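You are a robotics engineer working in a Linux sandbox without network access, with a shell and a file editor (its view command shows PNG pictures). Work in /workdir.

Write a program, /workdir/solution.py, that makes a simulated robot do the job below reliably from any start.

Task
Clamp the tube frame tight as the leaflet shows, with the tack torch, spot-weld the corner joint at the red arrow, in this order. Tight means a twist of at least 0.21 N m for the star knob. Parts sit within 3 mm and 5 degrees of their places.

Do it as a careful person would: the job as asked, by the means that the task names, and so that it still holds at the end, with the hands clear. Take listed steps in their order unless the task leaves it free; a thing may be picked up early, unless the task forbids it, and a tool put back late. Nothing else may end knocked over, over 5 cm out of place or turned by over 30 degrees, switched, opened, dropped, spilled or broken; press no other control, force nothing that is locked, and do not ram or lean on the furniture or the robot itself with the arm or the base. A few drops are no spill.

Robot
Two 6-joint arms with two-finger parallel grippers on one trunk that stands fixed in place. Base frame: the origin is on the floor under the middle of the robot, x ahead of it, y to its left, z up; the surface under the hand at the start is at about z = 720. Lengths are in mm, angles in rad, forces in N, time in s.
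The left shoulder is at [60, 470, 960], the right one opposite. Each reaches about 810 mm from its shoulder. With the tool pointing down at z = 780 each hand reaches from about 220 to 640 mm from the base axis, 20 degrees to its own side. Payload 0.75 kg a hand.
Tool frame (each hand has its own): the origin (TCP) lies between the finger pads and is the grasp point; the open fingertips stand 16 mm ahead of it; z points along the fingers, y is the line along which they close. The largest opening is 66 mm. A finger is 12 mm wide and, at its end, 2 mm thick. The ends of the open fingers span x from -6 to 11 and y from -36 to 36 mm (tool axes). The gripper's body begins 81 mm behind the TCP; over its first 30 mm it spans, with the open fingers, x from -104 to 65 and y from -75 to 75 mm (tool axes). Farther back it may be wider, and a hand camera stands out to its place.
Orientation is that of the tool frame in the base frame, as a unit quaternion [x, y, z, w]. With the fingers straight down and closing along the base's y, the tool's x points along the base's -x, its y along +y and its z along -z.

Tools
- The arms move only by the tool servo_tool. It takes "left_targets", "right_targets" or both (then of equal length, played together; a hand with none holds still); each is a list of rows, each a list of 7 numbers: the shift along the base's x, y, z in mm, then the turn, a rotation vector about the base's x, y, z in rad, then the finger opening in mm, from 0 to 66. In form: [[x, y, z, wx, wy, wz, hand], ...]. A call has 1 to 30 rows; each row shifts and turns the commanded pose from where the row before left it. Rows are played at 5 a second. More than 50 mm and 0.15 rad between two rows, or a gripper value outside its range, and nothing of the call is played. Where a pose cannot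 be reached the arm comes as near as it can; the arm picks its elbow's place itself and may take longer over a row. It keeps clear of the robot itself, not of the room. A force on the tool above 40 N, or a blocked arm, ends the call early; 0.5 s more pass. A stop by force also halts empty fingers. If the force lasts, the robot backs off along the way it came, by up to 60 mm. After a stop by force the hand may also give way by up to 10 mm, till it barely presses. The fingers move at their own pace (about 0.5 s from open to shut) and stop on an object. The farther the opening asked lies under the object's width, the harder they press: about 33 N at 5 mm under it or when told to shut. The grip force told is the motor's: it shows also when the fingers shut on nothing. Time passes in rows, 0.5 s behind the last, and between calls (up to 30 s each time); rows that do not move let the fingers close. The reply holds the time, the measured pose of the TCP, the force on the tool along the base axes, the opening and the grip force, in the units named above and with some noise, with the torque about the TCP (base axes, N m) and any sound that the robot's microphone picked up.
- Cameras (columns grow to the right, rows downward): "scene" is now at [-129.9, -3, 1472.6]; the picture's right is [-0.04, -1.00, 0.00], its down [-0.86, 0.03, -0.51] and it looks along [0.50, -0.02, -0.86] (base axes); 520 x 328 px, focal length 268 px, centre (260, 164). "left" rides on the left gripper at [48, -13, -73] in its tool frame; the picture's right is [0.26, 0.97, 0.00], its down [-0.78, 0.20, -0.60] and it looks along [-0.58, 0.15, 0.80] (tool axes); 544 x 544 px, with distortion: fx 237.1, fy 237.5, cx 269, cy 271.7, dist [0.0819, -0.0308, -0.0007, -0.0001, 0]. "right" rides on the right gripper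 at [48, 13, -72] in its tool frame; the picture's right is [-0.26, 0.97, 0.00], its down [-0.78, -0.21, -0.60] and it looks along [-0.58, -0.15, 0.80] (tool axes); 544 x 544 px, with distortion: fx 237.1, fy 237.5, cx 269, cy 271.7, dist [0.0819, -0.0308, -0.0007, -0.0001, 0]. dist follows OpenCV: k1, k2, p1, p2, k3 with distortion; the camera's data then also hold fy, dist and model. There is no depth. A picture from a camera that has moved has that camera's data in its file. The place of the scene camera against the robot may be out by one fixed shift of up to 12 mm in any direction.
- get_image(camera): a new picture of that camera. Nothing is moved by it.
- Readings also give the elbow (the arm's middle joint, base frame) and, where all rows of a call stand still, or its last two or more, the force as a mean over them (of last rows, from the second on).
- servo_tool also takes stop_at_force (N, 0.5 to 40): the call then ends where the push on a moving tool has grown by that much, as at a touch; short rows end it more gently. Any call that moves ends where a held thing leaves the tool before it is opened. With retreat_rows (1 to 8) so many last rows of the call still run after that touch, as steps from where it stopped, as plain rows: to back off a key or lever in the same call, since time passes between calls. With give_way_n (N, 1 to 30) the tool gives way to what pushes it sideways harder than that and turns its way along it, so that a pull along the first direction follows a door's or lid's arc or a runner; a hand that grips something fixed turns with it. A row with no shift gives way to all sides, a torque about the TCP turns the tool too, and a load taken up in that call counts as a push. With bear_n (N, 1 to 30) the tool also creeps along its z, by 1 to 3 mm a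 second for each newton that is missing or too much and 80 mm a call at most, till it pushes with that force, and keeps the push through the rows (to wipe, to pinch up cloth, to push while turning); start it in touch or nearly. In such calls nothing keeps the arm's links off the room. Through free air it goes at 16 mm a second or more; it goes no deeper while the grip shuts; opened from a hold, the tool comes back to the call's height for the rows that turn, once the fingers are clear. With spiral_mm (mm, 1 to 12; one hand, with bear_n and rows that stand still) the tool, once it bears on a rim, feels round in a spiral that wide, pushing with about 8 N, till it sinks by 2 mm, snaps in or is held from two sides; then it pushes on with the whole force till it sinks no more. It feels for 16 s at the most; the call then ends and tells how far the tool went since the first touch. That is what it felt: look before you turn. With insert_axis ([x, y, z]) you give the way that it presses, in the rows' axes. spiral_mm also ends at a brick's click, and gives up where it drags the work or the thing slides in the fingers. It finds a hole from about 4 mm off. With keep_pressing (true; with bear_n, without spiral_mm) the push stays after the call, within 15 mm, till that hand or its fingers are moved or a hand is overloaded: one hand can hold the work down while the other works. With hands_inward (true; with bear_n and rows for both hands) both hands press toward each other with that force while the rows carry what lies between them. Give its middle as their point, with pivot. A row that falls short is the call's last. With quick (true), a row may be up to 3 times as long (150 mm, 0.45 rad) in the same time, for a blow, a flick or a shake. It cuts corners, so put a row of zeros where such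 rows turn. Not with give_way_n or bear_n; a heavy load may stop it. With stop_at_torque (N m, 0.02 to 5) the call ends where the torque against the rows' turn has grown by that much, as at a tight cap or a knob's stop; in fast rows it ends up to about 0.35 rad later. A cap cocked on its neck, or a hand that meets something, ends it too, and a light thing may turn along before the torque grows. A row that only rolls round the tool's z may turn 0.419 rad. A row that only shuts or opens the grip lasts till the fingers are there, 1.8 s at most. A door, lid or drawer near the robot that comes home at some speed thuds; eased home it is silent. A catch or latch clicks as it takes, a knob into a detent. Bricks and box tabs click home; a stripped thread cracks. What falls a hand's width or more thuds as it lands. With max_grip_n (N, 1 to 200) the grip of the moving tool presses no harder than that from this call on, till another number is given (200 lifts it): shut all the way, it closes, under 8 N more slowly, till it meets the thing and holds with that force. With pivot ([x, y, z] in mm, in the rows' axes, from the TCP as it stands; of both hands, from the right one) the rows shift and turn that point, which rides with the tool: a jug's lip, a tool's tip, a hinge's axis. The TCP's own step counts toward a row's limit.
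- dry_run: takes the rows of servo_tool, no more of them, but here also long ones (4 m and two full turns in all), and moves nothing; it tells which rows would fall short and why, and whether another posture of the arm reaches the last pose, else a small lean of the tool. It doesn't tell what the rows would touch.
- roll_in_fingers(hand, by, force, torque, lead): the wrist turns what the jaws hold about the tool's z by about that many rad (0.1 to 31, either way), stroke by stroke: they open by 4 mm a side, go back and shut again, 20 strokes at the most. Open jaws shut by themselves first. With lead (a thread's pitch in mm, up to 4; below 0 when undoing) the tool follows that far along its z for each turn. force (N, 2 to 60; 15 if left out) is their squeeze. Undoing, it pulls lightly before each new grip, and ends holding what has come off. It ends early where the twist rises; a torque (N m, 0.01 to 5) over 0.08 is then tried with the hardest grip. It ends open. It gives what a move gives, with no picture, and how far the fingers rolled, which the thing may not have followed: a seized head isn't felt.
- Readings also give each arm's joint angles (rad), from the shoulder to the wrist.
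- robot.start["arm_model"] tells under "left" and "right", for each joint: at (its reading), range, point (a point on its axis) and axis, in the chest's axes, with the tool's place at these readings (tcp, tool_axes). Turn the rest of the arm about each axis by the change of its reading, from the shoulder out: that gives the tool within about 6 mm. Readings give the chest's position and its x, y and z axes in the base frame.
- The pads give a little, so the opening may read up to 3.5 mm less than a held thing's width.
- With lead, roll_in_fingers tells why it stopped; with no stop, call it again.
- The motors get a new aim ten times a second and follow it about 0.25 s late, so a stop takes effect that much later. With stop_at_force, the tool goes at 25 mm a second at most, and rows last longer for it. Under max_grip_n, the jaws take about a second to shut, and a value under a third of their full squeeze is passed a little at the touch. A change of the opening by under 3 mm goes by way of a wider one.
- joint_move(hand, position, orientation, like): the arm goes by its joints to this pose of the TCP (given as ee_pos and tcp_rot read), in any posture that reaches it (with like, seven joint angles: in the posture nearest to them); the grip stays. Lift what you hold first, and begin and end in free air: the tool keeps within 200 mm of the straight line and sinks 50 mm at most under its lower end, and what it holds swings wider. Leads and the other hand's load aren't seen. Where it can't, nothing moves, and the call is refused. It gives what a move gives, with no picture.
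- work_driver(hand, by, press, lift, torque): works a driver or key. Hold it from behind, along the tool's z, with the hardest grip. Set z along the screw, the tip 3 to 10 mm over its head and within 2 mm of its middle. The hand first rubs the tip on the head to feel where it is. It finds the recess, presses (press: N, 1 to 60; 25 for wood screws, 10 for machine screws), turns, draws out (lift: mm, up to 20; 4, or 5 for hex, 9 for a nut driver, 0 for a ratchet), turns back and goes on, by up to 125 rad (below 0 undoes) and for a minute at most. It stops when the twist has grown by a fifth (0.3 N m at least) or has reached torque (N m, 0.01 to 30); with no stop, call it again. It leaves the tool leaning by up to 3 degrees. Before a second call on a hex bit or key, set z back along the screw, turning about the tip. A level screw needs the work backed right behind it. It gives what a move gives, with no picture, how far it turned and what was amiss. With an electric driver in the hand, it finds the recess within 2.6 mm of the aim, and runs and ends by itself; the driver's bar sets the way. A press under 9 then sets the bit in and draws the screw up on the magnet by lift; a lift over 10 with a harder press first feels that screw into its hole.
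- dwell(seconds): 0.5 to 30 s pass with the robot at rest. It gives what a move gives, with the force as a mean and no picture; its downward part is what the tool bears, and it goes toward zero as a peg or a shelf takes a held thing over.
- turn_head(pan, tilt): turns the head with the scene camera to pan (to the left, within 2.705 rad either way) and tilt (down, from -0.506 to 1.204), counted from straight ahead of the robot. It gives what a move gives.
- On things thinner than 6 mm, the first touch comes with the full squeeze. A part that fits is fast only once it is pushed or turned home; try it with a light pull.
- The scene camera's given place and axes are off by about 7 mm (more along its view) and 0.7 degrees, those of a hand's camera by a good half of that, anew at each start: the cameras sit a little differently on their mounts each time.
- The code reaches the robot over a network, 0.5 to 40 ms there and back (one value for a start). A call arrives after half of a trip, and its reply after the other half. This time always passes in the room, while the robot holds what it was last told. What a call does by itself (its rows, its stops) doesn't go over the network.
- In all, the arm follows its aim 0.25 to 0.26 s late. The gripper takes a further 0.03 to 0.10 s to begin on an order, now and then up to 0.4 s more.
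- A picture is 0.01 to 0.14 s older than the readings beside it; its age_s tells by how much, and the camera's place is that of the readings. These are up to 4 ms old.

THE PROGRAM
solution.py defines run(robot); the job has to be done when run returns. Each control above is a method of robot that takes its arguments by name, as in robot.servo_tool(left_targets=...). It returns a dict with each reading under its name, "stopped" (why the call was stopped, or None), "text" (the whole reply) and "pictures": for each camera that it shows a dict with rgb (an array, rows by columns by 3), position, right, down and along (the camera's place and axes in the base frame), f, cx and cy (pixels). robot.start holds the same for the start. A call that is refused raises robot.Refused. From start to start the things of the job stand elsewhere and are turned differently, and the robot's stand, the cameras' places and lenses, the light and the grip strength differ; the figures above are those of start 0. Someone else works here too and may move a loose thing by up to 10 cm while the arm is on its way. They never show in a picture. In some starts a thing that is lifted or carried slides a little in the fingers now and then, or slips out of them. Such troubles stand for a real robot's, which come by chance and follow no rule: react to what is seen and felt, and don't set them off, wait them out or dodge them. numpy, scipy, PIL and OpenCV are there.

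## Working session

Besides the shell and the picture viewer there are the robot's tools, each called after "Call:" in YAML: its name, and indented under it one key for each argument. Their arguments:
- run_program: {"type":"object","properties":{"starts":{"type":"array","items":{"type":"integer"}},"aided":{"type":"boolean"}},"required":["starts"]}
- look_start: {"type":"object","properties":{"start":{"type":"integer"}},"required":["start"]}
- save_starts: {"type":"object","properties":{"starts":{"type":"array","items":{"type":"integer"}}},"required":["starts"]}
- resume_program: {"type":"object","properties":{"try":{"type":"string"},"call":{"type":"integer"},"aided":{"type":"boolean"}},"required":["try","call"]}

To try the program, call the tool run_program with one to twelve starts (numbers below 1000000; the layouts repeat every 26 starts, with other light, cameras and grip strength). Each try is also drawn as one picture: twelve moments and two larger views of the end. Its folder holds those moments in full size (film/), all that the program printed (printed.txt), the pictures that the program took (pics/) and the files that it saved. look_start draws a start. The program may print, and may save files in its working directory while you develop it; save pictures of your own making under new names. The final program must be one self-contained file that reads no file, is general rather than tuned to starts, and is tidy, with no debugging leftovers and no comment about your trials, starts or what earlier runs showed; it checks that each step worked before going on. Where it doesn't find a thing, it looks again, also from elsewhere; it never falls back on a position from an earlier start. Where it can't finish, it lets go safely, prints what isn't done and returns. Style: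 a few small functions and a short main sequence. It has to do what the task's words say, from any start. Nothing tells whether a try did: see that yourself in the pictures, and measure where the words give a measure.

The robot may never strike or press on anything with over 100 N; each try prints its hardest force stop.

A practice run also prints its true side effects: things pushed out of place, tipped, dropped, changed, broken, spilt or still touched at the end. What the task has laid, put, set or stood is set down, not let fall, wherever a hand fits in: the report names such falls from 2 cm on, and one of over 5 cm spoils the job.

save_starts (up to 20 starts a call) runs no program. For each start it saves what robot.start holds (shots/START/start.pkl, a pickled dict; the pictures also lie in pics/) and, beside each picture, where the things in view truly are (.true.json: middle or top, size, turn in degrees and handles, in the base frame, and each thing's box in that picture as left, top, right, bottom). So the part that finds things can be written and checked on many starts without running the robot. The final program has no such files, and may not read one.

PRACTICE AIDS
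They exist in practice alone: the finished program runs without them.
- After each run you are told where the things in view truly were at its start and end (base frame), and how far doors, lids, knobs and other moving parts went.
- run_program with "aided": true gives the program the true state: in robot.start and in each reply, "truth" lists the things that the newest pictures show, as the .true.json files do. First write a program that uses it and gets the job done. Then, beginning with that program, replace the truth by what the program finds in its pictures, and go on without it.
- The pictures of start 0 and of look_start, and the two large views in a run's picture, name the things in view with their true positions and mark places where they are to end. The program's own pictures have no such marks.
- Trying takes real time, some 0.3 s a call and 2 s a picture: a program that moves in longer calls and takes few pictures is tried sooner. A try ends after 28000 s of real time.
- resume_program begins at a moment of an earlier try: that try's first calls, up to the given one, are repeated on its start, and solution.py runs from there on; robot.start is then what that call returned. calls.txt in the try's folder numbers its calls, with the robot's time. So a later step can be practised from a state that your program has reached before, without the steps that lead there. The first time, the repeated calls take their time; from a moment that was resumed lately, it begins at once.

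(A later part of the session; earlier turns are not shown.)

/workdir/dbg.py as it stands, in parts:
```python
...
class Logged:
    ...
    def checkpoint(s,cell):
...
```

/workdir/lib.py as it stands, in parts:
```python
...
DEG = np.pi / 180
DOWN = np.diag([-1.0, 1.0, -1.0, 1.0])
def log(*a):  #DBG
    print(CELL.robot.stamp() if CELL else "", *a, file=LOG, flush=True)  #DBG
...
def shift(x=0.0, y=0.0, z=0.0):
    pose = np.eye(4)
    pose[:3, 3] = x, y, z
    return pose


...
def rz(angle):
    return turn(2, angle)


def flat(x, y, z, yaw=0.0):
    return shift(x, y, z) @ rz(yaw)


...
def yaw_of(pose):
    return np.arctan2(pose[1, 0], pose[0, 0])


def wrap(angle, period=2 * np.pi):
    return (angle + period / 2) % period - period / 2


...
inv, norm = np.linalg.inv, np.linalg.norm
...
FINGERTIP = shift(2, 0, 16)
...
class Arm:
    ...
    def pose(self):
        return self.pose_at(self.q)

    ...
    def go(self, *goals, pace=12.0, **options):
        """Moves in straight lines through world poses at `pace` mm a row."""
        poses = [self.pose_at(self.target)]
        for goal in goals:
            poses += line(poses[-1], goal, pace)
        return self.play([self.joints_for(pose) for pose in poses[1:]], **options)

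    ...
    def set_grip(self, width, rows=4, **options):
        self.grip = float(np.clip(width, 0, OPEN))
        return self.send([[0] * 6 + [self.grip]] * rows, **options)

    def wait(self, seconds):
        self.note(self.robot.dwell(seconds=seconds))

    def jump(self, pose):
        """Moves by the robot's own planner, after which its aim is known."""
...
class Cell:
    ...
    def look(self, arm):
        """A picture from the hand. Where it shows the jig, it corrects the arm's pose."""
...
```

```bash
cd /workdir && cat src/b_vision.py src/c_parts.py
```

```text
# ---------------------------------------------------------------- pictures

class Picture:
    """A picture with its lens. `read` is the camera's pose as the robot reads it,
    `pose` the best estimate of it in the world, `hidden` what the fingers cover."""

    def __init__(self, data):
        self.rgb = data["rgb"].astype(np.float32)
        self.grey = self.rgb.mean(2)
        self.read = frame(*(data[key] for key in ("position", "right", "down", "along")))
        self.focal = np.array([data["f"], data.get("fy", data["f"])])
        self.centre = np.array([data["cx"], data["cy"]])
        self.lens = data.get("dist", np.zeros(5))
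        self.pose = self.read
        self.hidden = np.zeros(self.grey.shape, np.float32)

    def distort(self, xy):
        k1, k2, p1, p2, k3 = self.lens
        x, y = xy[..., 0], xy[..., 1]
        r2 = np.minimum(x * x + y * y, 3.0)
        gain = 1 + r2 * (k1 + r2 * (k2 + r2 * k3))
        return np.stack([x * gain + 2 * p1 * x * y + p2 * (r2 + 2 * x * x),
                         y * gain + p1 * (r2 + 2 * y * y) + 2 * p2 * x * y], -1)

    def pixels(self, points):
        """Pixels of points given in the camera's frame."""
        xy = np.clip(points[..., :2] / np.maximum(points[..., 2:], 0.1), -4, 4)
        return self.distort(xy) * self.focal + self.centre

    def project(self, points):
        return self.pixels(apply(inv(self.pose), points))

    def rays(self, pixels):
        """World directions in which pixels look."""
        xy = seen = (np.asarray(pixels, float) - self.centre) / self.focal
        for _ in range(10):
            xy = xy + seen - self.distort(xy)
        rays = np.concatenate([xy, np.ones_like(xy[..., :1])], -1) @ self.pose[:3, :3].T
        return rays / norm(rays, axis=-1, keepdims=True)

    def on_plane(self, pixels, z):
        rays = self.rays(pixels)
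        return self.pose[:3, 3] + rays * (z - self.pose[2, 3]) / np.minimum(rays[..., 2:], -1e-3)

    def shows(self, pixels):
        return sample(self.hidden, pixels, outside=1.0) < 0.01

    def blueness(self):
        red, _, blue = cv2.split(cv2.GaussianBlur(self.rgb, (0, 0), 0.6))
        return (blue - red) / (blue + red + 12)


def sample(image, pixels, outside=0.0):
    """Values of an image at any array of pixels."""
    at = np.asarray(pixels, np.float32).reshape(-1, 2)
    padded = np.resize(at, (len(at) // 1000 + 1, 1000, 2)) if len(at) else np.zeros((1, 1, 2), np.float32)
    values = cv2.remap(image, padded, None, cv2.INTER_LINEAR, borderValue=(outside,) * 3)
    return values.reshape(-1, *image.shape[2:])[:len(at)].reshape(np.shape(pixels)[:-1] + image.shape[2:])


def blobs(mask, least):
    """Pixel coordinates of each connected patch of at least that many pixels."""
    count, labels, stats, _ = cv2.connectedComponentsWithStats(mask.astype(np.uint8), connectivity=4)
    return [np.argwhere(labels == i)[:, ::-1] for i in range(1, count) if stats[i, cv2.CC_STAT_AREA] >= least]


def outline(corners, spacing, margin=1.5):
    """Samples along a level, counter-clockwise polygon: point, direction, outward normal."""
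    corners, rows = np.array(corners, float), []
    for a, b in zip(corners, np.roll(corners, -1, 0)):
        length = norm(b - a)
        along = (b - a) / length
        for s in np.linspace(margin, length - margin, max(int(length / spacing) + 1, 8 if length > 18 else 3)):
            rows.append([a + s * along, along, np.cross(along, [0, 0, 1])])
    return np.array(rows)


def rectangle(x0, x1, y0, y1, z):
    return [(x0, y0, z), (x1, y0, z), (x1, y1, z), (x0, y1, z)]


def edge_pixels(pic, view, edges):
    """Pixels and outward pixel normals of edge samples; `view` is their frame seen from the camera."""
    at = pic.pixels(apply(view, edges[:, 0]))
    along = pic.pixels(apply(view, edges[:, 0] + 0.1 * edges[:, 1])) - at
    out = pic.pixels(apply(view, edges[:, 0] + 0.1 * edges[:, 2])) - at
    normal = along[..., ::-1] * [1, -1] / (norm(along, axis=-1, keepdims=True) + 1e-9)
    return at, normal * np.sign((normal * out).sum(-1, keepdims=True))


def find_steps(field, at, normal, reach):
    """Place and height of the field's best rise within `reach` pixels along each normal."""
    offsets = np.arange(-reach - 1, reach + 1.01, 0.25)
    profile = sample(field, at[:, None] + offsets[:, None] * normal[:, None])
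    rise, offsets = profile[:, 6:] - profile[:, :-6], offsets[3:-3]
    best = np.argmax((rise * (1 - 0.4 * (offsets / reach) ** 2))[:, 1:-1], 1) + 1
    near = abs(np.arange(len(offsets)) - best[:, None]) <= 6
    height = (rise * near).max(1)
    weight = np.maximum(rise - 0.6 * height[:, None], 0) * near + 1e-9 * near
    return at + ((weight * offsets).sum(1) / weight.sum(1))[:, None] * normal, height


def solve(errors, x, sigma, scale):
    """Robust least squares with a prior of zero +- sigma; gives the solution and its spread."""
    for _ in range(5):
        error = errors(x)
        slope = np.stack([(errors(x + 0.001 * step) - error) / 0.001 for step in np.diag(sigma)], 1)
        weighted = slope.T / (scale ** 2 + error ** 2) / 4
        spread = inv(weighted @ slope + np.eye(len(x)))
        x = x - sigma * (spread @ (weighted @ error + x / sigma))
    return x, spread * np.outer(sigma, sigma)


def behind(eye, points, boxes):
    """Which points are covered from `eye` by one of the boxes (pose, half size)."""
    covered = np.zeros(len(points), bool)
    for pose, half in boxes:
        start = apply(inv(pose), eye)
        ray = apply(inv(pose), points) - start + 1e-9
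        a, b = (-half - start) / ray, (half - start) / ray
        enter, leave = np.minimum(a, b).max(1), np.maximum(a, b).min(1)
        covered |= (enter < leave) & (leave > 0) & (enter < 1 - 2.5 / norm(ray, axis=1))
    return covered


# ---------------------------------------------------------------- the jig

BLOCK_TOP, BLOCK_WALL, CHAMFER = 7.8, 5.5, 2.3
BLOCKS = [(x0, x1, y - 39.65, y + 39.65)
          for x0, x1 in ((-79.65, -45.35), (-24.65, 24.65), (45.35, 79.65)) for y in (-100, 0, 100)]
BLOCKS += [(*sorted((sx * x0, sx * x1)), *sorted((sy * y0, sy * y1))) for sx in (-1, 1) for sy in (-1, 1)
           for x0, x1, y0, y1 in ((100.35, 113.45, 60.4, 119.6), (60.3, 99.6, 160.35, 173.5))]
BLOCK_CENTRES = np.array([((x0 + x1) / 2, (y0 + y1) / 2, BLOCK_WALL) for x0, x1, y0, y1 in BLOCKS])
BLOCK_AREAS = np.array([(x1 - x0 + 3) * (y1 - y0 + 3) for x0, x1, y0, y1 in BLOCKS])


def block_edges():
    """Samples on the blocks' level edges: point, direction, and the normals of both faces."""
    up, rows = np.array([0, 0, 1.0]), []
    for x0, x1, y0, y1 in BLOCKS:
        for z, inset, faces in ((0, 0, (-9, 0)), (BLOCK_WALL, 0, (0, 1)), (BLOCK_TOP, CHAMFER, (1, 9))):
            for point, along, out in outline(rectangle(x0 + inset, x1 - inset, y0 + inset, y1 - inset, z), 5, 2.5):
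                a, b = (np.sign(k) * up if abs(k) > 1 else out + k * up for k in faces)
                rows.append([point, along, a + b, a, b])
    return np.array(rows)


BLOCK_EDGES = block_edges()


def match_blocks(pic, sigma):
    """Moves the picture's pose so that its blue patches fall on the blocks, if enough of them do."""
    patches = [p for p in blobs(pic.blueness() > 0.12, 12) if pic.shows(p + [[[3, 3]], [[-3, -3]]]).all()]
    shapes = [cv2.minAreaRect(pic.on_plane(p, BLOCK_WALL)[:, :2].astype(np.float32)) for p in patches]
    if len(shapes) < 6:
        return False
    centres, areas = np.array([(*s[0], BLOCK_WALL) for s in shapes]), np.array([np.prod(s[1]) + 1 for s in shapes])
    alike = abs(np.log(areas[:, None] / BLOCK_AREAS)) < 0.75
    pixels = pic.project(centres)

    def pairs(points, limit):
        gaps = np.where(alike, norm(points[:, None] - BLOCK_CENTRES, axis=2), 1e3)
        return gaps.argmin(1), np.maximum(1 - (gaps.min(1) / limit) ** 2, 0)

    guesses = [shift(*BLOCK_CENTRES[j]) @ rz(yaw) @ shift(*-centres[i])
               for i, j in np.argwhere(alike) for yaw in np.arange(-24, 25, 4) * DEG]
    if not guesses:
        return False
    pic.pose = max(guesses, key=lambda guess: pairs(apply(guess, centres), 24)[1].sum()) @ pic.pose
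    for limit in (24, 15, 10):
        block, good = pairs(pic.on_plane(pixels, BLOCK_WALL), limit)
        if (good > 0).sum() < 6:
            return False
        points, targets, start = BLOCK_CENTRES[block[good > 0]], pixels[good > 0], pic.pose
        x, _ = solve(lambda x: (pic.pixels(apply(inv(start @ twist(x)), points)) - targets).ravel(),
                     np.zeros(6), sigma, 1.0)
        pic.pose = start @ twist(x)
    return True


def track_jig(pic, sigma, boxes=(), reaches=(8, 4, 2)):
    """Refines the picture's pose on the blocks' outlines. Gives its spread, or None if they don't fit."""
    start, x, blue = pic.pose, np.zeros(6), pic.blueness()
    if (blue > 0.15).sum() < 100:
        return None
    field = pic.rgb[..., 0] - pic.rgb[..., 2] * np.median((pic.rgb[..., 0] / (pic.rgb[..., 2] + 1))[blue > 0.15])
    eye = start[:3, 3]
    facing = np.einsum("nfk,nk->nf", BLOCK_EDGES[:, 3:], eye - BLOCK_EDGES[:, 0]) > 0
    edges = BLOCK_EDGES[facing[:, 0] != facing[:, 1]]
    blocks = [(shift(*c[:2], 0), np.array([(x1 - x0) / 2 - 1, (y1 - y0) / 2 - 1, BLOCK_WALL + 1]))
              for c, (x0, x1, y0, y1) in zip(BLOCK_CENTRES, BLOCKS)]
    edges = edges[~behind(eye, edges[:, 0], [*((pose, half + 1) for pose, half in boxes), *blocks])]
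    for reach in reaches:
        at, normal = edge_pixels(pic, inv(start @ twist(x)), edges)
        found, height = find_steps(field, at, normal, reach)
        shown = pic.shows(at + 3 * normal) & pic.shows(at - 3 * normal)
        use = shown & (height > 5) & (sample(blue, found - 2 * normal) > 0.1) & (sample(blue, found + 2 * normal) < 0.06)
        if use.sum() < 30:
            return None

        def errors(x):
            return ((pic.pixels(apply(inv(start @ twist(x)), edges[use, 0])) - found[use]) * normal[use]).sum(1)

        x, spread = solve(errors, x, sigma, reach / 6)
    share = (abs(errors(x)) < 0.7).sum() / shown.sum()
    pic.info = (int(shown.sum()), int(use.sum()), round(share, 2), round(float(np.median(abs(errors(x)))), 2))  #DBG
    if share < 0.35:
        return None
    pic.pose = start @ twist(x)
    return spread


# ---------------------------------------------------------------- parts

SIZES = {"long tube": (320, 20, 20), "cross tube": (159, 20, 20), "short tube": (79, 20, 20),
         "clamp bar": (320, 25, 10), "star knob": (32, 32, 20)}
COUNTS = {"long tube": 2, "cross tube": 4, "short tube": 6, "clamp bar": 1, "star knob": 2}
HOLE, RING = 5.0, (3.7, 6.0)


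class Part:
    """A part as a box about its middle, with x along its length."""

    def __init__(self, kind, pose):
        self.kind, self.pose, self.half = kind, pose, np.array(SIZES[kind]) / 2
        self.score, self.placed, self.lost = 0.0, False, False
        self.points = box_points(self.half, 8)
        if kind == "star knob":
            self.points = self.points[norm(self.points[:, :2], axis=1) < 17.5]

    @property
    def box(self):
        return self.pose, self.half * ([0.9, 0.9, 1] if self.kind == "star knob" else 1)

    @property
    def on_table(self):
        return self.pose[2, 3] - self.half[2] < TABLE + 1

    def off(self, pose):
        """How far the lower edges of both ends lie from where they would in that pose, along its axes."""
        ends = self.half * [[-1, 0, -1], [1, 0, -1]]
        return apply(inv(pose) @ self.pose, ends) - ends


def box_points(half, spacing):
    """Points on the faces of a box."""
    points = grid(*(np.linspace(-h, h, int(2 * h / spacing) + 2) for h in half))
    return points[(abs(points) >= np.array(half) - 1e-6).any(1)]


def distance_to(box, points):
    """Signed distances of points from a box."""
    out = abs(apply(inv(box[0]), points)) - box[1]
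    return norm(np.maximum(out, 0), axis=-1) + np.minimum(out.max(-1), 0)


def paint_of(pic, kind):
    """A picture in which parts of this kind are bright: by their metal, red paint or brass ring."""
    red, green, blue = cv2.split(pic.rgb)
    if kind == "star knob":
        return red - np.median(((red + 1) / (blue + 1))[(pic.grey > 25) & (pic.hidden == 0)]) * blue
    return red - green + 40 if kind == "clamp bar" else pic.rgb.min(2)


def rim(x, z, radius, outward):
    return [[(x + radius * u, radius * v, z), (-v, u, 0), (outward * u, outward * v, 0)] for u, v in circle(16)]


def box_edges(part, eye):
    """Edge samples of the top face, its holes and the foot of the side turned to the eye (in the part's frame),
    the edge that each belongs to, and for each edge how many pixels it may seem to lie off."""
    a, b, c = part.half
    if part.kind == "star knob":
        return np.array(rim(0, c, RING[1], 1) + rim(0, c, RING[0], -1)), np.repeat([4, 5], 16), np.ones(6)
    edges = outline(rectangle(-a, a, -b, b, c), 3.0, 2.5)
    group = np.round(np.arctan2(edges[:, 2, 1], edges[:, 2, 0]) / (np.pi / 2)).astype(int) % 4
    turned = np.array([eye[0] - a, eye[1] - b, -eye[0] - a, -eye[1] - b])
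    side = (group % 2 == 1) & (turned[group] > 6)
    foot = edges[side] - [[0, 0, 2 * c], [0, 0, 0], [0, 0, 1]]
    holes = rim(-100, c, HOLE, -1) + rim(100, c, HOLE, -1) if part.kind == "clamp bar" else []
    blur = np.r_[np.where(turned > -2, 1.0, 0.2), 1.0, 1.0]
    return np.array([*edges, *foot, *holes]), np.r_[group, [4] * len(foot), [5] * len(holes)].astype(int), blur


class Outline:
    """The edges of a part as one picture shows them."""

    def __init__(self, pic, part, boxes, ends):
        self.pic, self.view, self.field = pic, inv(pic.pose) @ part.pose, -paint_of(pic, part.kind)
        self.edges, self.group, blur = box_edges(part, inv(self.view)[:3, 3])
        self.blur = blur * min(pic.focal[0] / norm(self.view[:3, 3]) + 0.2, 1.5)
        self.end = np.isin(self.group, (0, 2, 5))
        eye, points = pic.pose[:3, 3], apply(part.pose, self.edges[:, 0])
        blend = behind(eye, eye + 4 * (points - eye), [(pose, half + 4) for pose, half in boxes if "tube" in part.kind])
        self.clear = ~behind(eye, points, boxes) & ~(self.end & {"all": False, "clear": blend, "none": True}[ends])

    def search(self, x, reach):
        at, self.normal = edge_pixels(self.pic, self.view @ twist(x), self.edges)
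        self.found, height = find_steps(self.field, at, self.normal, reach)
        self.shown = self.clear & self.pic.shows(at + 2 * self.normal) & self.pic.shows(at - 2 * self.normal)
        self.weight = np.sqrt(np.clip(height / 40, 0, 1)) * (self.shown & (height > 7))

    def errors(self, x, bias):
        off = self.pic.pixels(apply(self.view @ twist(x), self.edges[:, 0])) - self.found
        return ((off * self.normal).sum(1) - bias[self.group]) * self.weight


def fit_box(pics, part, sigma, reaches, boxes=(), ends="all"):
    """Moves a part, within sigma along and about its own axes, onto its edges in the pictures; of its ends
    "all", "none" or those count that stand "clear" of the boxes behind them.
    Gives the share of its visible edges that were found: that of its sides or of its ends, if less."""
    outlines, x = [Outline(pic, part, boxes, ends) for pic in pics], np.zeros(6 + 6 * len(pics))

    def errors(x):
        return np.concatenate([o.errors(x[:6], bias) for o, bias in zip(outlines, x[6:].reshape(-1, 6))])

    def every(name):
        return np.concatenate([getattr(o, name) for o in outlines])

    for reach in reaches:
        for o in outlines:
            o.search(x[:6], reach)
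        if np.count_nonzero(every("weight")) < 12:
            return 0.0
        x, _ = solve(errors, x, np.r_[sigma, every("blur")], max(reach / 5, 0.4))
    good, shown, end = abs(errors(x)) < 0.9 * every("weight"), every("shown"), every("end")
    part.pose = part.pose @ twist(x[:6])
    part.info = (int((shown & ~end).sum()), int((good & ~end).sum()), int((shown & end).sum()), int((good & end).sum()))  #DBG
    sides, tips = ((good & which).sum() / (shown & which).sum() if (shown & which).sum() > 3 else 0.6 for which in (~end, end))
    return min(sides, 1.4 * tips)


def on_bench(points):
    """Which points lie on the bench, in front of the leaflet and the welder."""
    x, y = points[..., 0], points[..., 1]
    return (x > -205) & (x < np.where(y > 30, 265, 335)) & (abs(y) < 620)


def heights_under(points, supports):
    """The height of the topmost of these level boxes under each point."""
    heights = np.full(len(points), TABLE)
    for pose, half in supports:
        over = (abs(apply(inv(pose), points))[:, :2] <= half[:2]).all(1)
        heights[over] = np.maximum(heights[over], pose[2, 3] + half[2])
    return heights


def lay(kind, x, y, yaw, supports):
    """A part lying level on what is there."""
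    part = Part(kind, flat(x, y, 0, yaw))
    part.pose[2, 3] = heights_under(apply(part.pose, part.points * [0.9, 0.5, 0]), supports).max() + part.half[2]
    return part


def guess_bars(pic, kinds, supports):
    """Tubes or the bar as patches of the right length suggest them."""
    paint, thick = paint_of(pic, kinds[0]), SIZES[kinds[0]][2]
    ground = pic.on_plane(grid(*map(np.arange, paint.shape))[:, ::-1], TABLE + thick).reshape(*paint.shape, 3)
    bench = on_bench(ground) & (pic.hidden == 0)
    if bench.sum() < 500:
        return
    dark, bright = np.percentile(paint[bench], [40, 99.7])
    for level in (0.3, 0.45, 0.6, 0.75, 0.88):
        for patch in blobs((pic.hidden == 0) & (paint > dark + level * max(bright - dark, 40)), 25):
            for height in (TABLE, 0, BLOCK_TOP, 20) if bench[patch[:, 1], patch[:, 0]].mean() > 0.5 else ():
                centre, size, angle = cv2.minAreaRect(pic.on_plane(patch, height + thick)[:, :2].astype(np.float32))
                for kind in kinds:
                    if -18 < max(size) - SIZES[kind][0] < 30 and 8 < min(size) < 50:
                        part = lay(kind, *centre, (angle + 90 * (size[0] < size[1])) * DEG, supports)
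                        if abs(part.pose[2, 3] - thick / 2 - height) < 1:
                            yield part


def overlap(a, b):
    return distance_to(a.box, apply(b.pose, box_points(b.half * [1, 0, 0], 8))).min() < 3


def find_bars(pic, known, supports):
    """The tubes and the bar that the picture shows besides the known parts."""
    found, sigma = [], np.array([12, 12, 0.01, 1e-5, 1e-5, 0.1])
    for kinds in (["long tube", "cross tube", "short tube"], ["clamp bar"]):
        for part in guess_bars(pic, kinds, supports):
            scale = pic.focal[0] / norm(part.pose[:3, 3] - pic.pose[:3, 3])
            part.score = fit_box([pic], part, sigma, (max(10 * scale, 3), max(4 * scale, 2), 1.5))
            found.append(part)
    parts = []
    for part in sorted(found, key=lambda part: -part.score - part.half[0] / 1000):
        if part.score > 0.6 and not any(overlap(part, other) for other in (*known, *parts)):
            parts.append(part)
    return parts


def find_knobs(pic, centre, radius, supports):
    """The knobs whose brass rings show about a point, the clearest first."""
    steps = np.arange(-radius, radius + 1)
    pixels = pic.project(grid(steps, steps, [0]) + centre).reshape(len(steps), len(steps), 2)
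    brass = np.where(pic.shows(pixels), sample(paint_of(pic, "star knob"), pixels), 0).astype(np.float32)

    def moved(offset):
        return cv2.warpAffine(brass, np.c_[np.eye(2), offset], brass.shape)

    rises = [moved(4.9 * way) - np.maximum(moved(9.2 * way), brass) for way in circle(12)]
    score, knobs = np.partition(rises, 2, axis=0)[2], []
    for patch in blobs(score > 6, 1):
        v, u = patch[score[patch[:, 1], patch[:, 0]].argmax()]
        for height in (TABLE, 0, BLOCK_TOP, 20, 30):
            knob = lay("star knob", *pic.on_plane(pixels[u, v], height + 20)[:2], 0, supports)
            if knob.pose[2, 3] - 10 < height + 1:
                knob.score = score[u, v]
                knobs.append(knob)
                break
    return sorted(knobs, key=lambda knob: -knob.score)
```

```bash
cd /workdir && cat src/e_plan.py exp/r3.py dbg.py build.py lg.sh tmp/ed.py show.py ld.py; ls runs exp tmp
```

```text
# ---------------------------------------------------------------- planning

def span(x0, x1, y0, y1, z0, z1):
    """The box between these bounds."""
    return shift((x0 + x1) / 2, (y0 + y1) / 2, (z0 + z1) / 2), np.array([x1 - x0, y1 - y0, z1 - z0]) / 2


STUD_TOP = 40.0
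STUDS = [span(-4, 4, y - 4, y + 4, 0, STUD_TOP) for y in (-100, 100)]
PLATE = span(-135, 135, -190, 190, TABLE, 0)
JIG = [PLATE] + [span(*block, 0, BLOCK_TOP) for block in BLOCKS]
GROUND = [span(-195, 530, -615, 615, -60, TABLE - 5), PLATE, span(-113.5, 113.5, -173.5, 173.5, TABLE, 3)]
SURROUNDINGS = [span(272, 500, 50, 490, TABLE, 400), span(335, 600, -620, -290, TABLE, 400),
                span(520, 700, -900, 900, TABLE, 900), span(148, 210, 32, 104, TABLE, 30), span(173, 197, 58, 82, 30, 40)]
STAND = [span(-13, 131, -452, -388, TABLE, -5), *(span(x - 6, x + 6, -448, -392, TABLE, 88) for x in (10, 110))]
TORCH = [span(-25, 168, -437, -403, 64, 110), span(-72, -25, -427, -413, 80, 99),
         (shift(-81, -420, 54) @ ry(-57 * DEG), np.array([38, 9, 9]))]
GRIP_DEPTH = {"clamp bar": 8.0, "star knob": 12.0}
RESTS = ([(-58, y, np.pi / 2) for y in (0, -50, 50, -100, 100)] + [(x, 0, 0) for x in (-28, 0, 28)]
         + [(-165, y, np.pi / 2) for y in (0, -80, 80)])
FINGER_GAP, HOVER, STROKE, REGRASP_COST = 4.0, 28.0, np.pi / 3, 7.0


def clearance(points, boxes):
    """The least distance between the points and the boxes."""
    low, high = points.min(0), points.max(0)
    near = [box for box in boxes
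            if (abs(box[0][:3, 3] - (low + high) / 2) < (high - low) / 2 + abs(box[0][:3, :3]) @ box[1] + 30).all()]
    return min([30.0] + [distance_to(box, points).min() for box in near])


def grasps(part):
    """Ways to hold a part by its top: (cost, the tool's pose in the part's frame). The hand leans along it."""
    length, _, top = part.half
    offsets = {160: (0, 25, 50, 70, 90, 110), 79.5: (0, 20, 40, 55), 39.5: (0, 12, 24), 16: (0,)}[length]
    for offset in sorted({*offsets, *(-o for o in offsets)}):
        for lean in (-36, -28, -20, -10, 0, 12, 24, 33, 40, 47):
            depth = GRIP_DEPTH.get(part.kind, 11.0) - 6 * abs(np.sin(lean * DEG))
            grasp = shift(offset, 0, top - depth) @ ry(-lean * DEG) @ DOWN @ inv(FINGERTIP)
            mark = apply(inv(grasp), [-106 if part.kind == "clamp bar" else -length, 0, top])
            unseen = mark[0] - 48 > 0.2 * (mark[2] + 72) and part.kind != "long tube"
            yield (offset / 45) ** 2 * (1 + length / 160) + ((lean + 5) / 24) ** 2 + unseen, grasp


def equal_poses(part, pose):
    """The poses that the part's symmetry makes the same."""
    count = 24 if part.kind == "star knob" else 2
    return [(0.0, pose @ rz(2 * np.pi * k / count)) for k in range(count)]


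def skewed_poses(part, pose):
    """Also poses a little off, into which the shutting fingers turn the part."""
    poses = equal_poses(part, pose)
    if part.kind == "star knob":
        return poses
    yaws = (0, -15, 15, -30, 30) if part.half[0] < 100 else (0,)
    return [(cost + (roll / 6) ** 2 + (yaw / 9) ** 2, p @ rz(yaw * DEG) @ rx(roll * DEG))
            for cost, p in poses for roll in (0, -9, 9, -18, 18) for yaw in yaws]


def opening_for(part, grasp):
    """The opening with which the fingers pass a part, from the tool's pose in the part's frame."""
    if part.kind == "star knob":
        return 2 * (part.half[1] + FINGER_GAP)
    along, _, up = abs(grasp[:3, 1])
    return 2 * (part.half[1] + FINGER_GAP) + 45 * along + 22 * up


class Stop:
    """How a hand takes or leaves a part: the tool's pose there and the shift by which it comes and goes."""

    def __init__(self, cost, tool, away, opening):
        self.cost, self.tool, self.away, self.opening = cost, tool, away, opening


def best_stop(arm, part, grasp, poses, at, boxes, sweep=(0,)):
    """The best stop for this grasp at one of the poses of a part that lies `at`; None if there is none.
    `sweep` gives the turns about the vertical that the hand must be able to make there."""
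    best = Stop(np.inf, None, None, None)
    for cost, pose in sorted(poses, key=lambda item: item[0]):
        tool = pose @ grasp
        if cost > best.cost or norm(wrist_of(tool) - arm.root) > REACH:
            continue
        tools = [pose @ rz(angle) @ grasp for angle in sweep]
        spare = min(arm.spare_reach(shift(z=z) @ t) for t in tools for z in (0, HOVER))
        cost += 6 * np.exp(-spare / 8) + 0.15 * abs(arm.joints_for(tool)[5])
        if spare < 0 or cost > best.cost:
            continue
        opening = opening_for(part, inv(at) @ tool)
        hand = hand_points(opening)
        room = min(clearance(apply(t, hand), boxes) for t in tools)
        load = apply(at, part.points[part.points[:, 2] > 9]) if part.kind == "star knob" else np.zeros((0, 3))
        for extra, away in enumerate((np.array([0, 0, HOVER]), -2 * HOVER * tool[:3, 2] * [1, 1, 0.35])):
            swept = np.concatenate([np.r_[apply(tool, hand), load] + u * away for u in (0.4, 0.7, 1.0, 1.6)])
            free = min(room, clearance(swept, boxes)) if room > 0 else -1
            total = cost + extra + 12 * np.exp(-free / 2.5)
            if free > 0 and total < best.cost and arm.spare_reach(shift(*away) @ tool) >= 0:
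                best = Stop(total, tool, away, opening)
            if free >= min(room, 8):
                break
    return best if best.cost < np.inf else None


def rests_for(part, supports, others):
    """The poses in which the part would lie steady and free, to be taken anew."""
    for place in RESTS:
        rested = lay(part.kind, *place, supports)
        bottom, spread = rested.pose[2, 3] - part.half[2], grid(*[np.linspace(-1, 1, 21)] * 2, [0])
        borne = spread[heights_under(apply(rested.pose, spread * part.half), supports) > bottom - 1, :2]
        around = apply(rested.pose, spread * (part.half + 6))
        if (min(*borne.max(0), *-borne.min(0)) > 0.35 and heights_under(around, supports).max() < bottom + 1
                and clearance(around, others) > 4 and norm(rested.pose[:2, 3] - part.pose[:2, 3]) > 20):
            yield rested.pose


class Leg:
    """One carry: an arm takes the part with a grasp and leaves it at a pose."""

    def __init__(self, arm, grasp, take, leave, cost):
        self.arm, self.grasp, self.take, self.leave, self.cost = arm, grasp, take, leave, cost


def plan_leg(arms, part, goal, rests, boxes):
    """The first carry on the cheapest way to the goal: straight there, or to one of the rests,
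    where the part can be taken anew. Gives it and whether it ends at the goal; None if there is no way."""
    sweep = (0, -STROKE / 2, STROKE / 2) if part.kind == "star knob" else (0,)
    ways = []
    for arm, (cost, grasp) in itertools.product(arms, grasps(part)):
        take = best_stop(arm, part, grasp, skewed_poses(part, part.pose), part.pose, boxes)
        leave = best_stop(arm, part, grasp, equal_poses(part, goal), goal, boxes, sweep)
        ways.append((arm, grasp, cost, take, leave))
    plans = [(Leg(arm, grasp, take, leave, 2 * cost + take.cost + leave.cost), True)
             for arm, grasp, cost, take, leave in ways if take and leave]
    for rest in rests:
        if any(leg.cost < REGRASP_COST + 4 for leg, _ in plans):
            break
        first, second = [], []
        for arm, grasp, cost, take, leave in ways:
            stop = best_stop(arm, part, grasp, equal_poses(part, rest), rest, boxes) if take or leave else None
            if stop and take:
                first.append(Leg(arm, grasp, take, stop, cost + take.cost + stop.cost))
            if stop and leave:
                second.append(2 * cost + stop.cost + leave.cost)
        if first and second:
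            leg = min(first, key=lambda leg: leg.cost)
            leg.cost += min(second) + REGRASP_COST
            plans.append((leg, False))
    return min(plans, key=lambda plan: plan[0].cost, default=None)
RESUME='/workdir/runs/015_start17/state_56.pkl'
def tk(cell,seat):
    c=[t for t in cell.robot.log[-1][3].get('truth',[]) if t['name']=='star knob']
    c=[t for t in c if norm(np.array(t['centre'])-[515,-110,732]-seat[:3,3])<40]
    return [(np.array(t['centre'])-[515,-110,732],t['yaw'],t['tilt']) for t in c]
def screw(cell, leg):
    arm, seat = leg.arm, leg.leave.tool @ inv(leg.grasp)
    knob=arm.load; half=30*DEG
    top=seat@rz(half)
    cell.travel(arm, shift(z=15) @ top @ inv(arm.hold))
    cell.watch(arm)
    cell.steer(arm, shift(z=6)@top,(1,1,3))
    arm.go(shift(z=-2)@top@inv(arm.hold),pace=2,free=False); log('down',knob.off(top).mean(0),tk(cell,seat))
    arm.push=4; arm.go(shift(z=-2)@top@inv(arm.hold),pace=2,free=False); log('pushed',knob.off(top).mean(0),tk(cell,seat))
    cell.watch(arm); hold=arm.hold
    def tool(a,z): return shift(z=z)@seat@rz(a)@inv(hold)
    z=-2
    for k in range(14):
        arm.go(*(tool(a,z) for a in np.linspace(half,-half,5)),pace=26,free=False,stop_at_torque=0.4)
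        log('turned',k,'w',arm.width,'tw',round(arm.twist,2),'lag',((arm.q-arm.target)*1000).round(),(arm.pose@hold)[:3,3],tk(cell,seat))
        arm.push=0; arm.relax(); arm.load=None; arm.set_grip(46,1)
        arm.go(*(tool(a,z) for a in np.linspace(-half,half,5)),pace=26)
        arm.set_grip(0,1); log('   grip',arm.width,'tw',round(arm.twist,2),(arm.pose@hold)[:3,3],tk(cell,seat))
    arm.set_grip(46,1); arm.go(shift(z=30)@arm.pose); cell.look(arm)
def resumed(cell):
    for a in cell.arms: a.push=0
    cell.survey()
    cell.robot.checkpoint(cell)
    cell.bring("star knob", flat(0,-100,50), screw)
    cell.robot.checkpoint(cell)
import pickle, time, traceback, os, json
import numpy as np
class Logged:
    """dev wrapper: logs calls and replies without pixels"""
    def __init__(s, robot):
        s._r=robot; s.log=[]; s.start=robot.start; s.Refused=robot.Refused; s.n=0; s.extra=[]; s.t=robot.start.get('t',0); s.tr=robot.start.get('truth'); s.J=None; s.g=None
    def __getattr__(s,name):
        f=getattr(s._r,name)
        def call(**kw):
            rep=f(**kw); s.n+=1; s.t=rep.get('t',s.t)
            if name=='get_image': s.tr=rep.get('truth')
            s.log.append((s.n,name,kw,{k:v for k,v in rep.items() if k!='pictures'}))
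            for l in rep['text'].split('\n'):
                if any(w in l for w in ('sound','heard','click','thud','crack')): s.g['log']('SOUND',l)
            return rep
        return call
    def stamp(s): return f'[{s.n} {s.t:.0f}s]'
    def note(s,**kw): s.extra.append((s.n,kw))
    def things(s):
        t=s.tr
        if not t: return []
        if isinstance(t,dict): t=t.get('things') or sum((v if isinstance(v,list) else v.get('things',[]) for v in t.values()),[])
        return t
    def truth(s,part):
        if not s.tr: return ''
        b=s.g['CELL'].base; o=np.linalg.inv(b)[:3,3]
        J=np.array([round((o[0]-15)/50)*50+15,round((o[1]-40)/50)*50+40,732])
        c=[t for t in s.things() if t['name']==part.kind]
        if not c: return 'T?'
        t=min(c,key=lambda t:np.linalg.norm(np.array(t['centre'])-J-part.pose[:3,3]))
        yaw=np.degrees(np.arctan2(part.pose[1,0],part.pose[0,0]))
        return f"T-err {part.pose[:3,3]-(np.array(t['centre'])-J)} yaw {(yaw-t['yaw']+90)%180-90:.1f} tilt {t.get('tilt')}/{np.degrees(np.arccos(min(part.pose[2,2],1))):.1f}"
    def checkpoint(s,cell):
        r=cell.robot
        cell.robot=None
        for a in cell.arms: a.robot=None
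        st=dict(cell={k:v for k,v in cell.__dict__.items() if k not in('arms','left','right','parts')},
                parts=[dict(p.__dict__) for p in cell.parts],
                arms=[{k:(v if k!='load' else (cell.parts.index(v) if v in cell.parts else None)) for k,v in a.__dict__.items() if k!='reply'} for a in cell.arms])
        cell.robot=r
        for a in cell.arms: a.robot=r
        pickle.dump(st,open(f'state_{s.n}.pkl','wb')); s.g['log']('CHECKPOINT',s.n,'t',s.t); s.dump()
    def dump(s): pickle.dump((s.log,s.extra),open('log.pkl','wb'))
def restore(g,robot,f):
    st=pickle.load(open(f,'rb'))
    cell=g['Cell'].__new__(g['Cell']); cell.__dict__.update(st['cell']); cell.robot=robot; cell.parts=[]
    for d in st['parts']:
        p=g['Part'](d['kind'],d['pose']); p.__dict__.update(d); cell.parts.append(p)
    cell.arms=[]
    for d in st['arms']:
        a=g['Arm'].__new__(g['Arm']); a.__dict__.update(d); a.robot=robot; a.load=None if d['load'] is None else cell.parts[d['load']]; a.reply=robot.start; cell.arms.append(a)
    cell.left,cell.right=cell.arms
    return cell
def run(robot,g):
    robot=Logged(robot); robot.g=g; g['LOG']=open('dbg.txt','w'); t0=time.time()
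    try:
        if robot.start.get('t',0)>0 and 'RESUME' in g:
            g['CELL']=cell=restore(g,robot,g['RESUME']); g['resumed'](cell)
        else:
            g['CELL']=cell=g['Cell'](robot); g['job'](cell)
    except BaseException:
        traceback.print_exc(file=g['LOG']); print(traceback.format_exc()[-400:])
    finally:
        robot.dump(); print('real',round(time.time()-t0),'s'); g['LOG'].close()
import sys,glob,re
final='--final' in sys.argv
extra=[a for a in sys.argv[1:] if not a.startswith('--')]
src=''.join(open(f).read() for f in sorted(glob.glob('/workdir/src/*.py')))
if final: src=''.join(l for l in src.splitlines(True) if '#DBG' not in l)
open('/workdir/lib.py','w').write(src)
for e in extra: src+='\n\n'+open(e).read()
compile(src,'solution.py','exec')
open('/workdir/solution.py','w').write(src)
print(len(src.splitlines()),'lines')
#!/bin/bash
# lg.sh RUN pattern [width]
cat /workdir/runs/$1*/dbg.txt | sed 's/array//g; s/np.float64//g; s/ \+/ /g; s/\[ /[/g; s/ \]/]/g' | grep -E "$2" | cut -c1-${3:-150}
def sub(f,a,b,cnt=1):
    f='/workdir/src/'+f; s=open(f).read(); assert a in s,(f,a); open(f,'w').write(s.replace(a,b,cnt))
def between(f,a,b,new):
    """replace from the start of a up to (not including) b; b None = to the end"""
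    f='/workdir/src/'+f; s=open(f).read(); i=s.index(a); j=len(s) if b is None else s.index(b,i+1); open(f,'w').write(s[:i]+new+s[j:])
"""show.py run n1 n2 ... : hand pictures with the model (as it was before the fit) drawn in"""
import sys; sys.path.insert(0,'/workdir')
from ld import *
def looks(run):
    log,ex=pickle.load(open(run+'/log.pkl','rb')); return log,{n:e for n,e in ex if e['kind']=='look'}
def hidden(pic,e):
    for side in (-1, 1):
        points = apply(inv(e['mount']), finger(side, e['width']+.7))
        for near in (points[:len(points) // 2], points[len(points) // 3:]):
            cv2.fillConvexPoly(pic.hidden, cv2.convexHull(pic.pixels(near[near[:, 2] > 5]).round().astype(np.int32)), 1.0)
    pic.hidden = cv2.dilate(pic.hidden, np.ones((3, 3)))
def getpic(run,n,L):
    p=load(run,n)
    if n in L: p.pose=L[n]['cam']; hidden(p,L[n])
    return p
def draw(p,parts,k=1.,mask=True,gamma=.8):
    im=(255*(cv2.resize(p.rgb,None,fx=k,fy=k,interpolation=cv2.INTER_CUBIC).clip(0,255)/255)**gamma).astype(np.uint8)
    for kind,pose in parts:
        pt=Part(kind,pose); a,b,c=pt.half
        if kind=='star knob': e=np.array([(r*np.cos(t),r*np.sin(t),c) for t in np.arange(0,6.28,.2) for r in (4,16)])
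        else: e=box_edges(pt,apply(inv(pose),p.pose[:3,3]))[0][:,0]
        X=apply(inv(p.pose)@pose,e); X=X[X[:,2]>10]
        for u,v in (p.pixels(X)+.5)*k-.5:
            if 0<=u<im.shape[1]-1 and 0<=v<im.shape[0]-1: im[int(round(v)),int(round(u))]=(255,0,255) if kind!='clamp bar' else (0,255,0)
    if mask:
        cs,_=cv2.findContours(cv2.resize(p.hidden,None,fx=k,fy=k,interpolation=0).astype(np.uint8),cv2.RETR_LIST,cv2.CHAIN_APPROX_NONE); cv2.drawContours(im,cs,-1,(0,120,0),1)
    return im[::-1,::-1].copy()
if __name__=='__main__':
    a=sys.argv[1:]; k=1.;cols=3
    if a[0].startswith('-'): k,cols=map(float,a.pop(0)[1:].split(',')); cols=int(cols)
    run=glob.glob(f'/workdir/runs/{int(a[0]):03d}_start{a[0].split(":")[1]}' if ':' in a[0] and 0 else (f'/workdir/runs/{int(a[0].split(":")[0]):03d}_start'+(a[0].split(':')[1] if ':' in a[0] else '*')))[0]
    log,L=looks(run); ims=[]
    for n in map(int,a[1:]):
        p=getpic(run,n,L); im=draw(p,L[n]['parts'] if n in L else [],k)
        if p.rgb.shape[0]!=p.rgb.shape[1]: im=im[::-1,::-1].copy()
        cv2.putText(im,str(n),(4,16),0,.6,(255,255,0),2); ims.append(im)
    save('a.png',tile(ims,cols))
import sys,json,pickle,glob,os; sys.path.insert(0,'/workdir')
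from lib import *
np.set_printoptions(precision=2,suppress=True,linewidth=200)
_c={}
def picfile(run,n):
    if run not in _c:
        log,_=pickle.load(open(run+'/log.pkl','rb'))
        fs=sorted((f for f in glob.glob(run+'/pics/*.png') if not os.path.basename(f).startswith('000')),key=lambda f:int(os.path.basename(f).split('_')[0]))
        ns=[l[0] for l in log if l[1]=='get_image']
        _c[run]=dict(zip(ns,fs[len(fs)-len(ns):]))
    return _c[run][n][:-4]
def load(run,n,cam=None):
    f=picfile(run,n)
    d=json.load(open(f+'.json')); d['rgb']=cv2.imread(f+'.png')[...,::-1]
    return Picture(d)
def save(f,im): cv2.imwrite('/workdir/tmp/'+f,np.ascontiguousarray(np.clip(im,0,255).astype(np.uint8)[...,::-1]))
def ortho(pic,pose,x0,x1,y0,y1,res,gamma=1.0,step=10):
    """image of the plane z=0 of pose; x to the right, y up; grid"""
    X,Y=np.meshgrid(np.arange(x0,x1,res),np.arange(y1,y0,-res))
    uv=pic.project(apply(pose,np.stack([X,Y,0*X],-1).reshape(-1,3))).reshape(*X.shape,2).astype(np.float32)
    im=cv2.remap(pic.rgb,uv,None,cv2.INTER_CUBIC); im=(255*(np.clip(im,0,255)/255)**gamma).astype(np.uint8)
    ov=im.copy()
    for x in range(int(np.ceil(x0/step))*step,int(x1),step):
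        u=int(round((x-x0)/res)); cv2.line(ov,(u,0),(u,im.shape[0]),(0,255,0) if x%50 else (255,0,255),1)
    for y in range(int(np.ceil(y0/step))*step,int(y1),step):
        v=int(round((y1-y)/res)); cv2.line(ov,(0,v),(im.shape[1],v),(0,255,0) if y%50 else (255,0,255),1)
    im=cv2.addWeighted(im,.75,ov,.25,0)
    for x in range(int(np.ceil(x0/50))*50,int(x1),50): cv2.putText(im,str(x),(int((x-x0)/res),12),0,.4,(255,255,0),1)
    for y in range(int(np.ceil(y0/50))*50,int(y1),50): cv2.putText(im,str(y),(0,int((y1-y)/res)),0,.4,(255,255,0),1)
    return im
def tile(ims,cols):
    H=max(i.shape[0] for i in ims);W=max(i.shape[1] for i in ims); rows=(len(ims)+cols-1)//cols
    M=np.zeros((rows*H,cols*W,3),np.uint8)
    for k,i in enumerate(ims): M[k//cols*H:k//cols*H+i.shape[0],k%cols*W:k%cols*W+i.shape[1]]=np.clip(i,0,255)
    return M
exp:
e1.py
e2.py
e3.py
e4.py
e5.py
r1.py
r2.py
r3.py

runs:
003_start16
004_start0
005_start0
006_start0
006_start26
007_start0
008_start0
009_start0
010_start0
011_start0
012_start0
012_start17
013_start17
014_start17
015_start17
016_start17
017_start17

tmp:
a.png
an5.py
an5b.py
c.png
cal1.py
cal2.py
cal3.py
ctl.py
ctl2.py
ed.py
fing.py
fr.py
fr2.py
fr3.py
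fric.py
jigviews.pkl
kn.py
kn2.py
o0.txt
o26.txt
ov.py
p1.txt
p2.txt
t1.py
t2.py
t3.py
t4.py
t5.py
t6.py
t7.py
t8.py
```

View /workdir/start0/pics/000_scene.png

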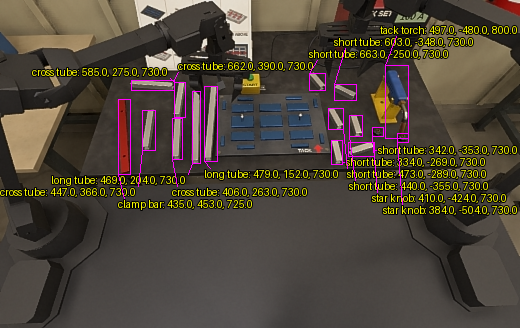

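```bash
cd /workdir && ./lg.sh 017 "turned|grip|down|pushed|LEG|CHECK" 200 | head -50; tail -5 runs/017_start17/calls.txt | cut -c1-200; ls runs/017_start17 runs/017_start17/film; cat runs/017_start17/printed.txt | head
```

```text
[12 938s] CHECKPOINT 12 t 938.2
[12 938s] LEG star knob [0. -100.] from [-25. -513. -2.] right s 0.0 lean 0.0 cost [0.28 0.18 0.02] True
[20 948s] gripped 31.3 [-0.9 0.92 -0.09] 33.0
[31 965s] down [-0.06 1.54 -1.83] [(([0., -100., 47.]), 13.0, 0)]
[32 966s] pushed [0.04 1.28 -2.05] [(([0., -100., 47.]), 13.0, 0)]
[34 970s] turned 0 w 30.5 tw -0.1 lag [2. -3. 5. 3. -2. -8.] [-1.6 -99.17 48.15] [(([0., -100., 47.]), -46.0, 0)]
[38 977s] grip 30.5 tw 0.03 [-1.05 -98.95 48.23] [(([0., -100., 47.]), -48.0, 0)]
[39 981s] turned 1 w 30.5 tw -0.03 lag [2. -1. 2. 2. -2. -4.] [-0.67 -99.04 47.94] [(([0., -100., 47.]), -107.0, 0)]
[43 988s] grip 30.5 tw -0.01 [-2. -100.55 47.75] [(([0., -100., 47.]), -108.0, 0)]
[44 991s] turned 2 w 30.5 tw 0.03 lag [3. -2. 6. -0. 0. -3.] [-2.42 -99.43 47.37] [(([0., -100., 47.]), -167.0, 0)]
[48 997s] grip 30.5 tw 0.08 [-1.82 -100.17 48.16] [(([0., -100., 47.]), -167.0, 0)]
[49 1001s] turned 3 w 30.5 tw -0.02 lag [3. -1. 4. 2. 1. -3.] [-2.03 -99.09 47.67] [(([0., -100., 46.]), 133.0, 0)]
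[53 1008s] grip 30.5 tw 0.02 [-1.23 -98.96 48.04] [(([0., -100., 46.]), 133.0, 0)]
[54 1011s] turned 4 w 30.5 tw -0.04 lag [2. 1. -1. 1. 2. -3.] [-0.7 -99.28 47.95] [(([0., -100., 46.]), 73.0, 0)]
[58 1018s] grip 30.5 tw 0.08 [-1.18 -98.91 48.03] [(([0., -100., 46.]), 73.0, 0)]
[59 1021s] turned 5 w 30.5 tw -0.08 lag [2. -3. 7. 0. -6. -1.] [-1.04 -99.04 48.03] [(([0., -100., 46.]), 14.0, 0)]
[63 1028s] grip 30.5 tw 0.08 [-1.1 -98.64 46.84] [(([0., -100., 46.]), 13.0, 0)]
[64 1031s] turned 6 w 30.5 tw -0.06 lag [2. 1. 3. 1. -7. -5.] [-0.45 -98.95 46.73] [(([0., -100., 46.]), -46.0, 0)]
[68 1038s] grip 30.5 tw 0.01 [-1.3 -99.38 47.96] [(([0., -100., 46.]), -47.0, 0)]
[69 1041s] turned 7 w 30.5 tw -0.04 lag [2. -0. 1. 1. 1. -3.] [-1.1 -99.08 47.85] [(([0., -100., 46.]), -106.0, 0)]
[73 1047s] grip 30.5 tw -0.0 [-1.05 -98.75 48.73] [(([0., -100., 46.]), -107.0, 0)]
[74 1052s] turned 8 w 30.5 tw -0.08 lag [2. -1. -0. 2. -0. -4.] [-0.37 -98.94 48.43] [(([0., -100., 45.]), -166.0, 0)]
[78 1058s] grip 30.5 tw -0.01 [-0.74 -98.35 47.23] [(([0., -100., 45.]), -166.0, 0)]
[79 1062s] turned 9 w 30.5 tw -0.02 lag [1. 1. 1. 1. -5. -6.] [0.05 -99.25 47.13] [(([0., -100., 45.]), 134.0, 0)]
[83 1068s] grip 30.5 tw 0.07 [-1.09 -99.44 48.04] [(([0., -100., 45.]), 134.0, 0)]
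[84 1072s] turned 10 w 30.5 tw -0.05 lag [3. -1. 2. -0. -1. -6.] [-0.97 -99. 48.04] [(([0., -100., 45.]), 75.0, 0)]
[88 1078s] grip 30.5 tw 0.05 [-1.02 -98.89 49.17] [(([0., -100., 45.]), 74.0, 0)]
[89 1082s] turned 11 w 30.5 tw -0.01 lag [2. -4. 5. 0. -3. -3.] [-0.74 -99.04 48.82] [(([0., -100., 45.]), 15.0, 0)]
[93 1088s] grip 30.5 tw 0.09 [-0.85 -98.84 47.04] [(([0., -100., 45.]), 15.0, 0)]
[94 1092s] turned 12 w 30.5 tw -0.01 lag [3. -0. 5. -3. -8. -0.] [-0.51 -98.97 46.72] [(([0., -100., 45.]), -45.0, 0)]
[98 1099s] grip 30.5 tw 0.07 [-0.85 -98.76 47.14] [(([0., -100., 45.]), -46.0, 0)]
[99 1102s] turned 13 w 30.5 tw -0.01 lag [2. -0. 5. 1. -7. -7.] [-0.65 -99.06 46.93] [(([0., -100., 44.]), -105.0, 0)]
[103 1109s] grip 30.5 tw 0.01 [-1.66 -99.77 47.25] [(([0., -100., 44.]), -106.0, 0)]
[106 1112s] CHECKPOINT 106 t 1111.5
680 1107.8 s servo_tool
681 1109.3 s servo_tool
682 1110.2 s servo_tool
683 1111.5 s servo_tool
684 1111.5 s get_image
runs/017_start17:
calls.txt
dbg.txt
film
film.png
log.pkl
pics
printed.txt
solution.py
state_106.pkl
state_12.pkl

runs/017_start17/film:
00_920s.png
01_920s.png
02_925s.png
03_925s.png
04_976s.png
05_976s.png
06_1027s.png
07_1027s.png
08_1082s.png
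09_1082s.png
10_1111s.png
11_1111s.png
real 136 s
```

```bash
cd /workdir && cat > exp/r4.py <<'EOF'
RESUME='/workdir/runs/017_start17/state_106.pkl'
def tk(cell,seat):
    c=[t for t in cell.robot.log[-1][3].get('truth',[]) if t['name']=='star knob']
    c=[t for t in c if norm(np.array(t['centre'])-[515,-110,732]-seat[:3,3])<40]
    return [(np.array(t['centre'])-[515,-110,732],t['yaw']) for t in c]
def resumed(cell):
    arm=cell.right; seat=flat(0,-100,43)
    grasp=shift(0,0,10-12)@DOWN@inv(FINGERTIP)
    yaw=yaw_of(arm.pose@inv(grasp)); log('yaw',yaw/DEG, arm.q)
    mid=yaw-30*DEG; half=60*DEG
    def tool(a,z): return shift(z=z)@seat@rz(mid+a)@grasp
    z=0; tq=0.25
    for k in range(22):
        arm.grip=44
        arm.go(tool(half,z),pace=45); 
        if not arm.aim_known: arm.jump(tool(half,z))
        arm.set_grip(0,1); t0=arm.twist; y0=yaw_of(arm.pose@inv(grasp))
        done=arm.go(*(tool(a,z) for a in np.linspace(half,-half,5)[1:]),pace=28,free=False,stop_at_torque=tq)
        log('turned',k,done,tq,'by',round(wrap(y0-yaw_of(arm.pose@inv(grasp)))/DEG),'w',arm.width,'tw',round(t0,2),round(arm.twist,2),'lag',((arm.q-arm.target)*1000).round(),(arm.pose@inv(grasp))[:3,3],tk(cell,seat))
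        if not done:
            log(arm.reply['text'])
            arm.wait(0.5); log('   dwell',arm.twist)
            tq+=0.1
            if tq>0.9: break
        else: z=max(z-0.4,-3)
        arm.set_grip(44,1)
        if k==6: cell.robot.checkpoint(cell)
    arm.set_grip(46,1); arm.go(shift(z=30)@arm.pose); cell.look(arm)
    cell.robot.checkpoint(cell)
EOF
python3 build.py exp/r4.py
```

```text
1334 lines
```

Call:
resume_program:
  try: "017_start17"
  call: 684
  aided: true

```text
start 17: the program ran to its end; ended at 1359 s after 103 calls; force stops 0; side effects: none; picture: runs/018_start17/film.png
truly, at the start (base frame, mm): long tube middle [517.0, 115.0, 730.0], turned -8.0 degrees; long tube middle [520.0, 181.0, 730.0], turned 0.0 degrees; cross tube middle [445.0, 225.0, 730.0], turned 0.0 degrees; cross tube middle [666.0, 231.0, 730.0], turned -7.0 degrees; cross tube middle [460.0, 273.0, 730.0], turned 0.0 degrees; cross tube middle [635.0, 275.0, 730.0], turned 0.0 degrees; short tube middle [418.0, -358.0, 730.0], turned -29.0 degrees; short tube middle [422.0, -439.0, 730.0], turned -176.0 degrees; short tube middle [532.0, -330.0, 730.0], turned -10.0 degrees; short tube middle [542.0, -387.0, 730.0], turned -9.0 degrees; short tube middle [694.0, -353.0, 730.0], turned -71.0 degrees; short tube middle [641.0, -459.0, 730.0], turned 73.0 degrees; clamp bar middle [616.0, 379.0, 725.0], turned 165.0 degrees; star knob middle [492.0, -624.0, 730.0], turned -93.0 degrees; tack torch middle [547.0, -530.0, 800.0], turned 180.0 degrees; frame jig middle [515.0, -110.0, 746.0], turned -90.0 degrees
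truly, at the end (base frame, mm): long tube middle [425.0, -110.0, 742.0], turned -90.0 degrees; long tube middle [605.0, -110.0, 742.0], turned -90.0 degrees; cross tube middle [516.0, -260.0, 742.0], turned -180.0 degrees; cross tube middle [516.0, -160.0, 742.0], turned 180.0 degrees; cross tube middle [516.0, 40.0, 742.0], turned 0.0 degrees; cross tube middle [516.0, -60.0, 742.0], turned -180.0 degrees; short tube middle [480.0, -9.0, 742.0], turned -90.0 degrees; short tube middle [480.0, -209.0, 742.0], turned -90.0 degrees; short tube middle [550.0, -9.0, 742.0], turned 90.0 degrees; short tube middle [550.0, -210.0, 742.0], turned -90.0 degrees; short tube middle [550.0, -110.0, 742.0], turned 90.0 degrees; short tube middle [480.0, -110.0, 742.0], turned -90.0 degrees; clamp bar middle [516.0, -110.0, 757.0], turned -90.0 degrees; star knob middle [515.0, -210.0, 772.0], turned -4.0 degrees; tack torch middle [547.0, -530.0, 800.0], turned 180.0 degrees; frame jig middle [515.0, -110.0, 746.0], turned -90.0 degrees
real 167 s
```

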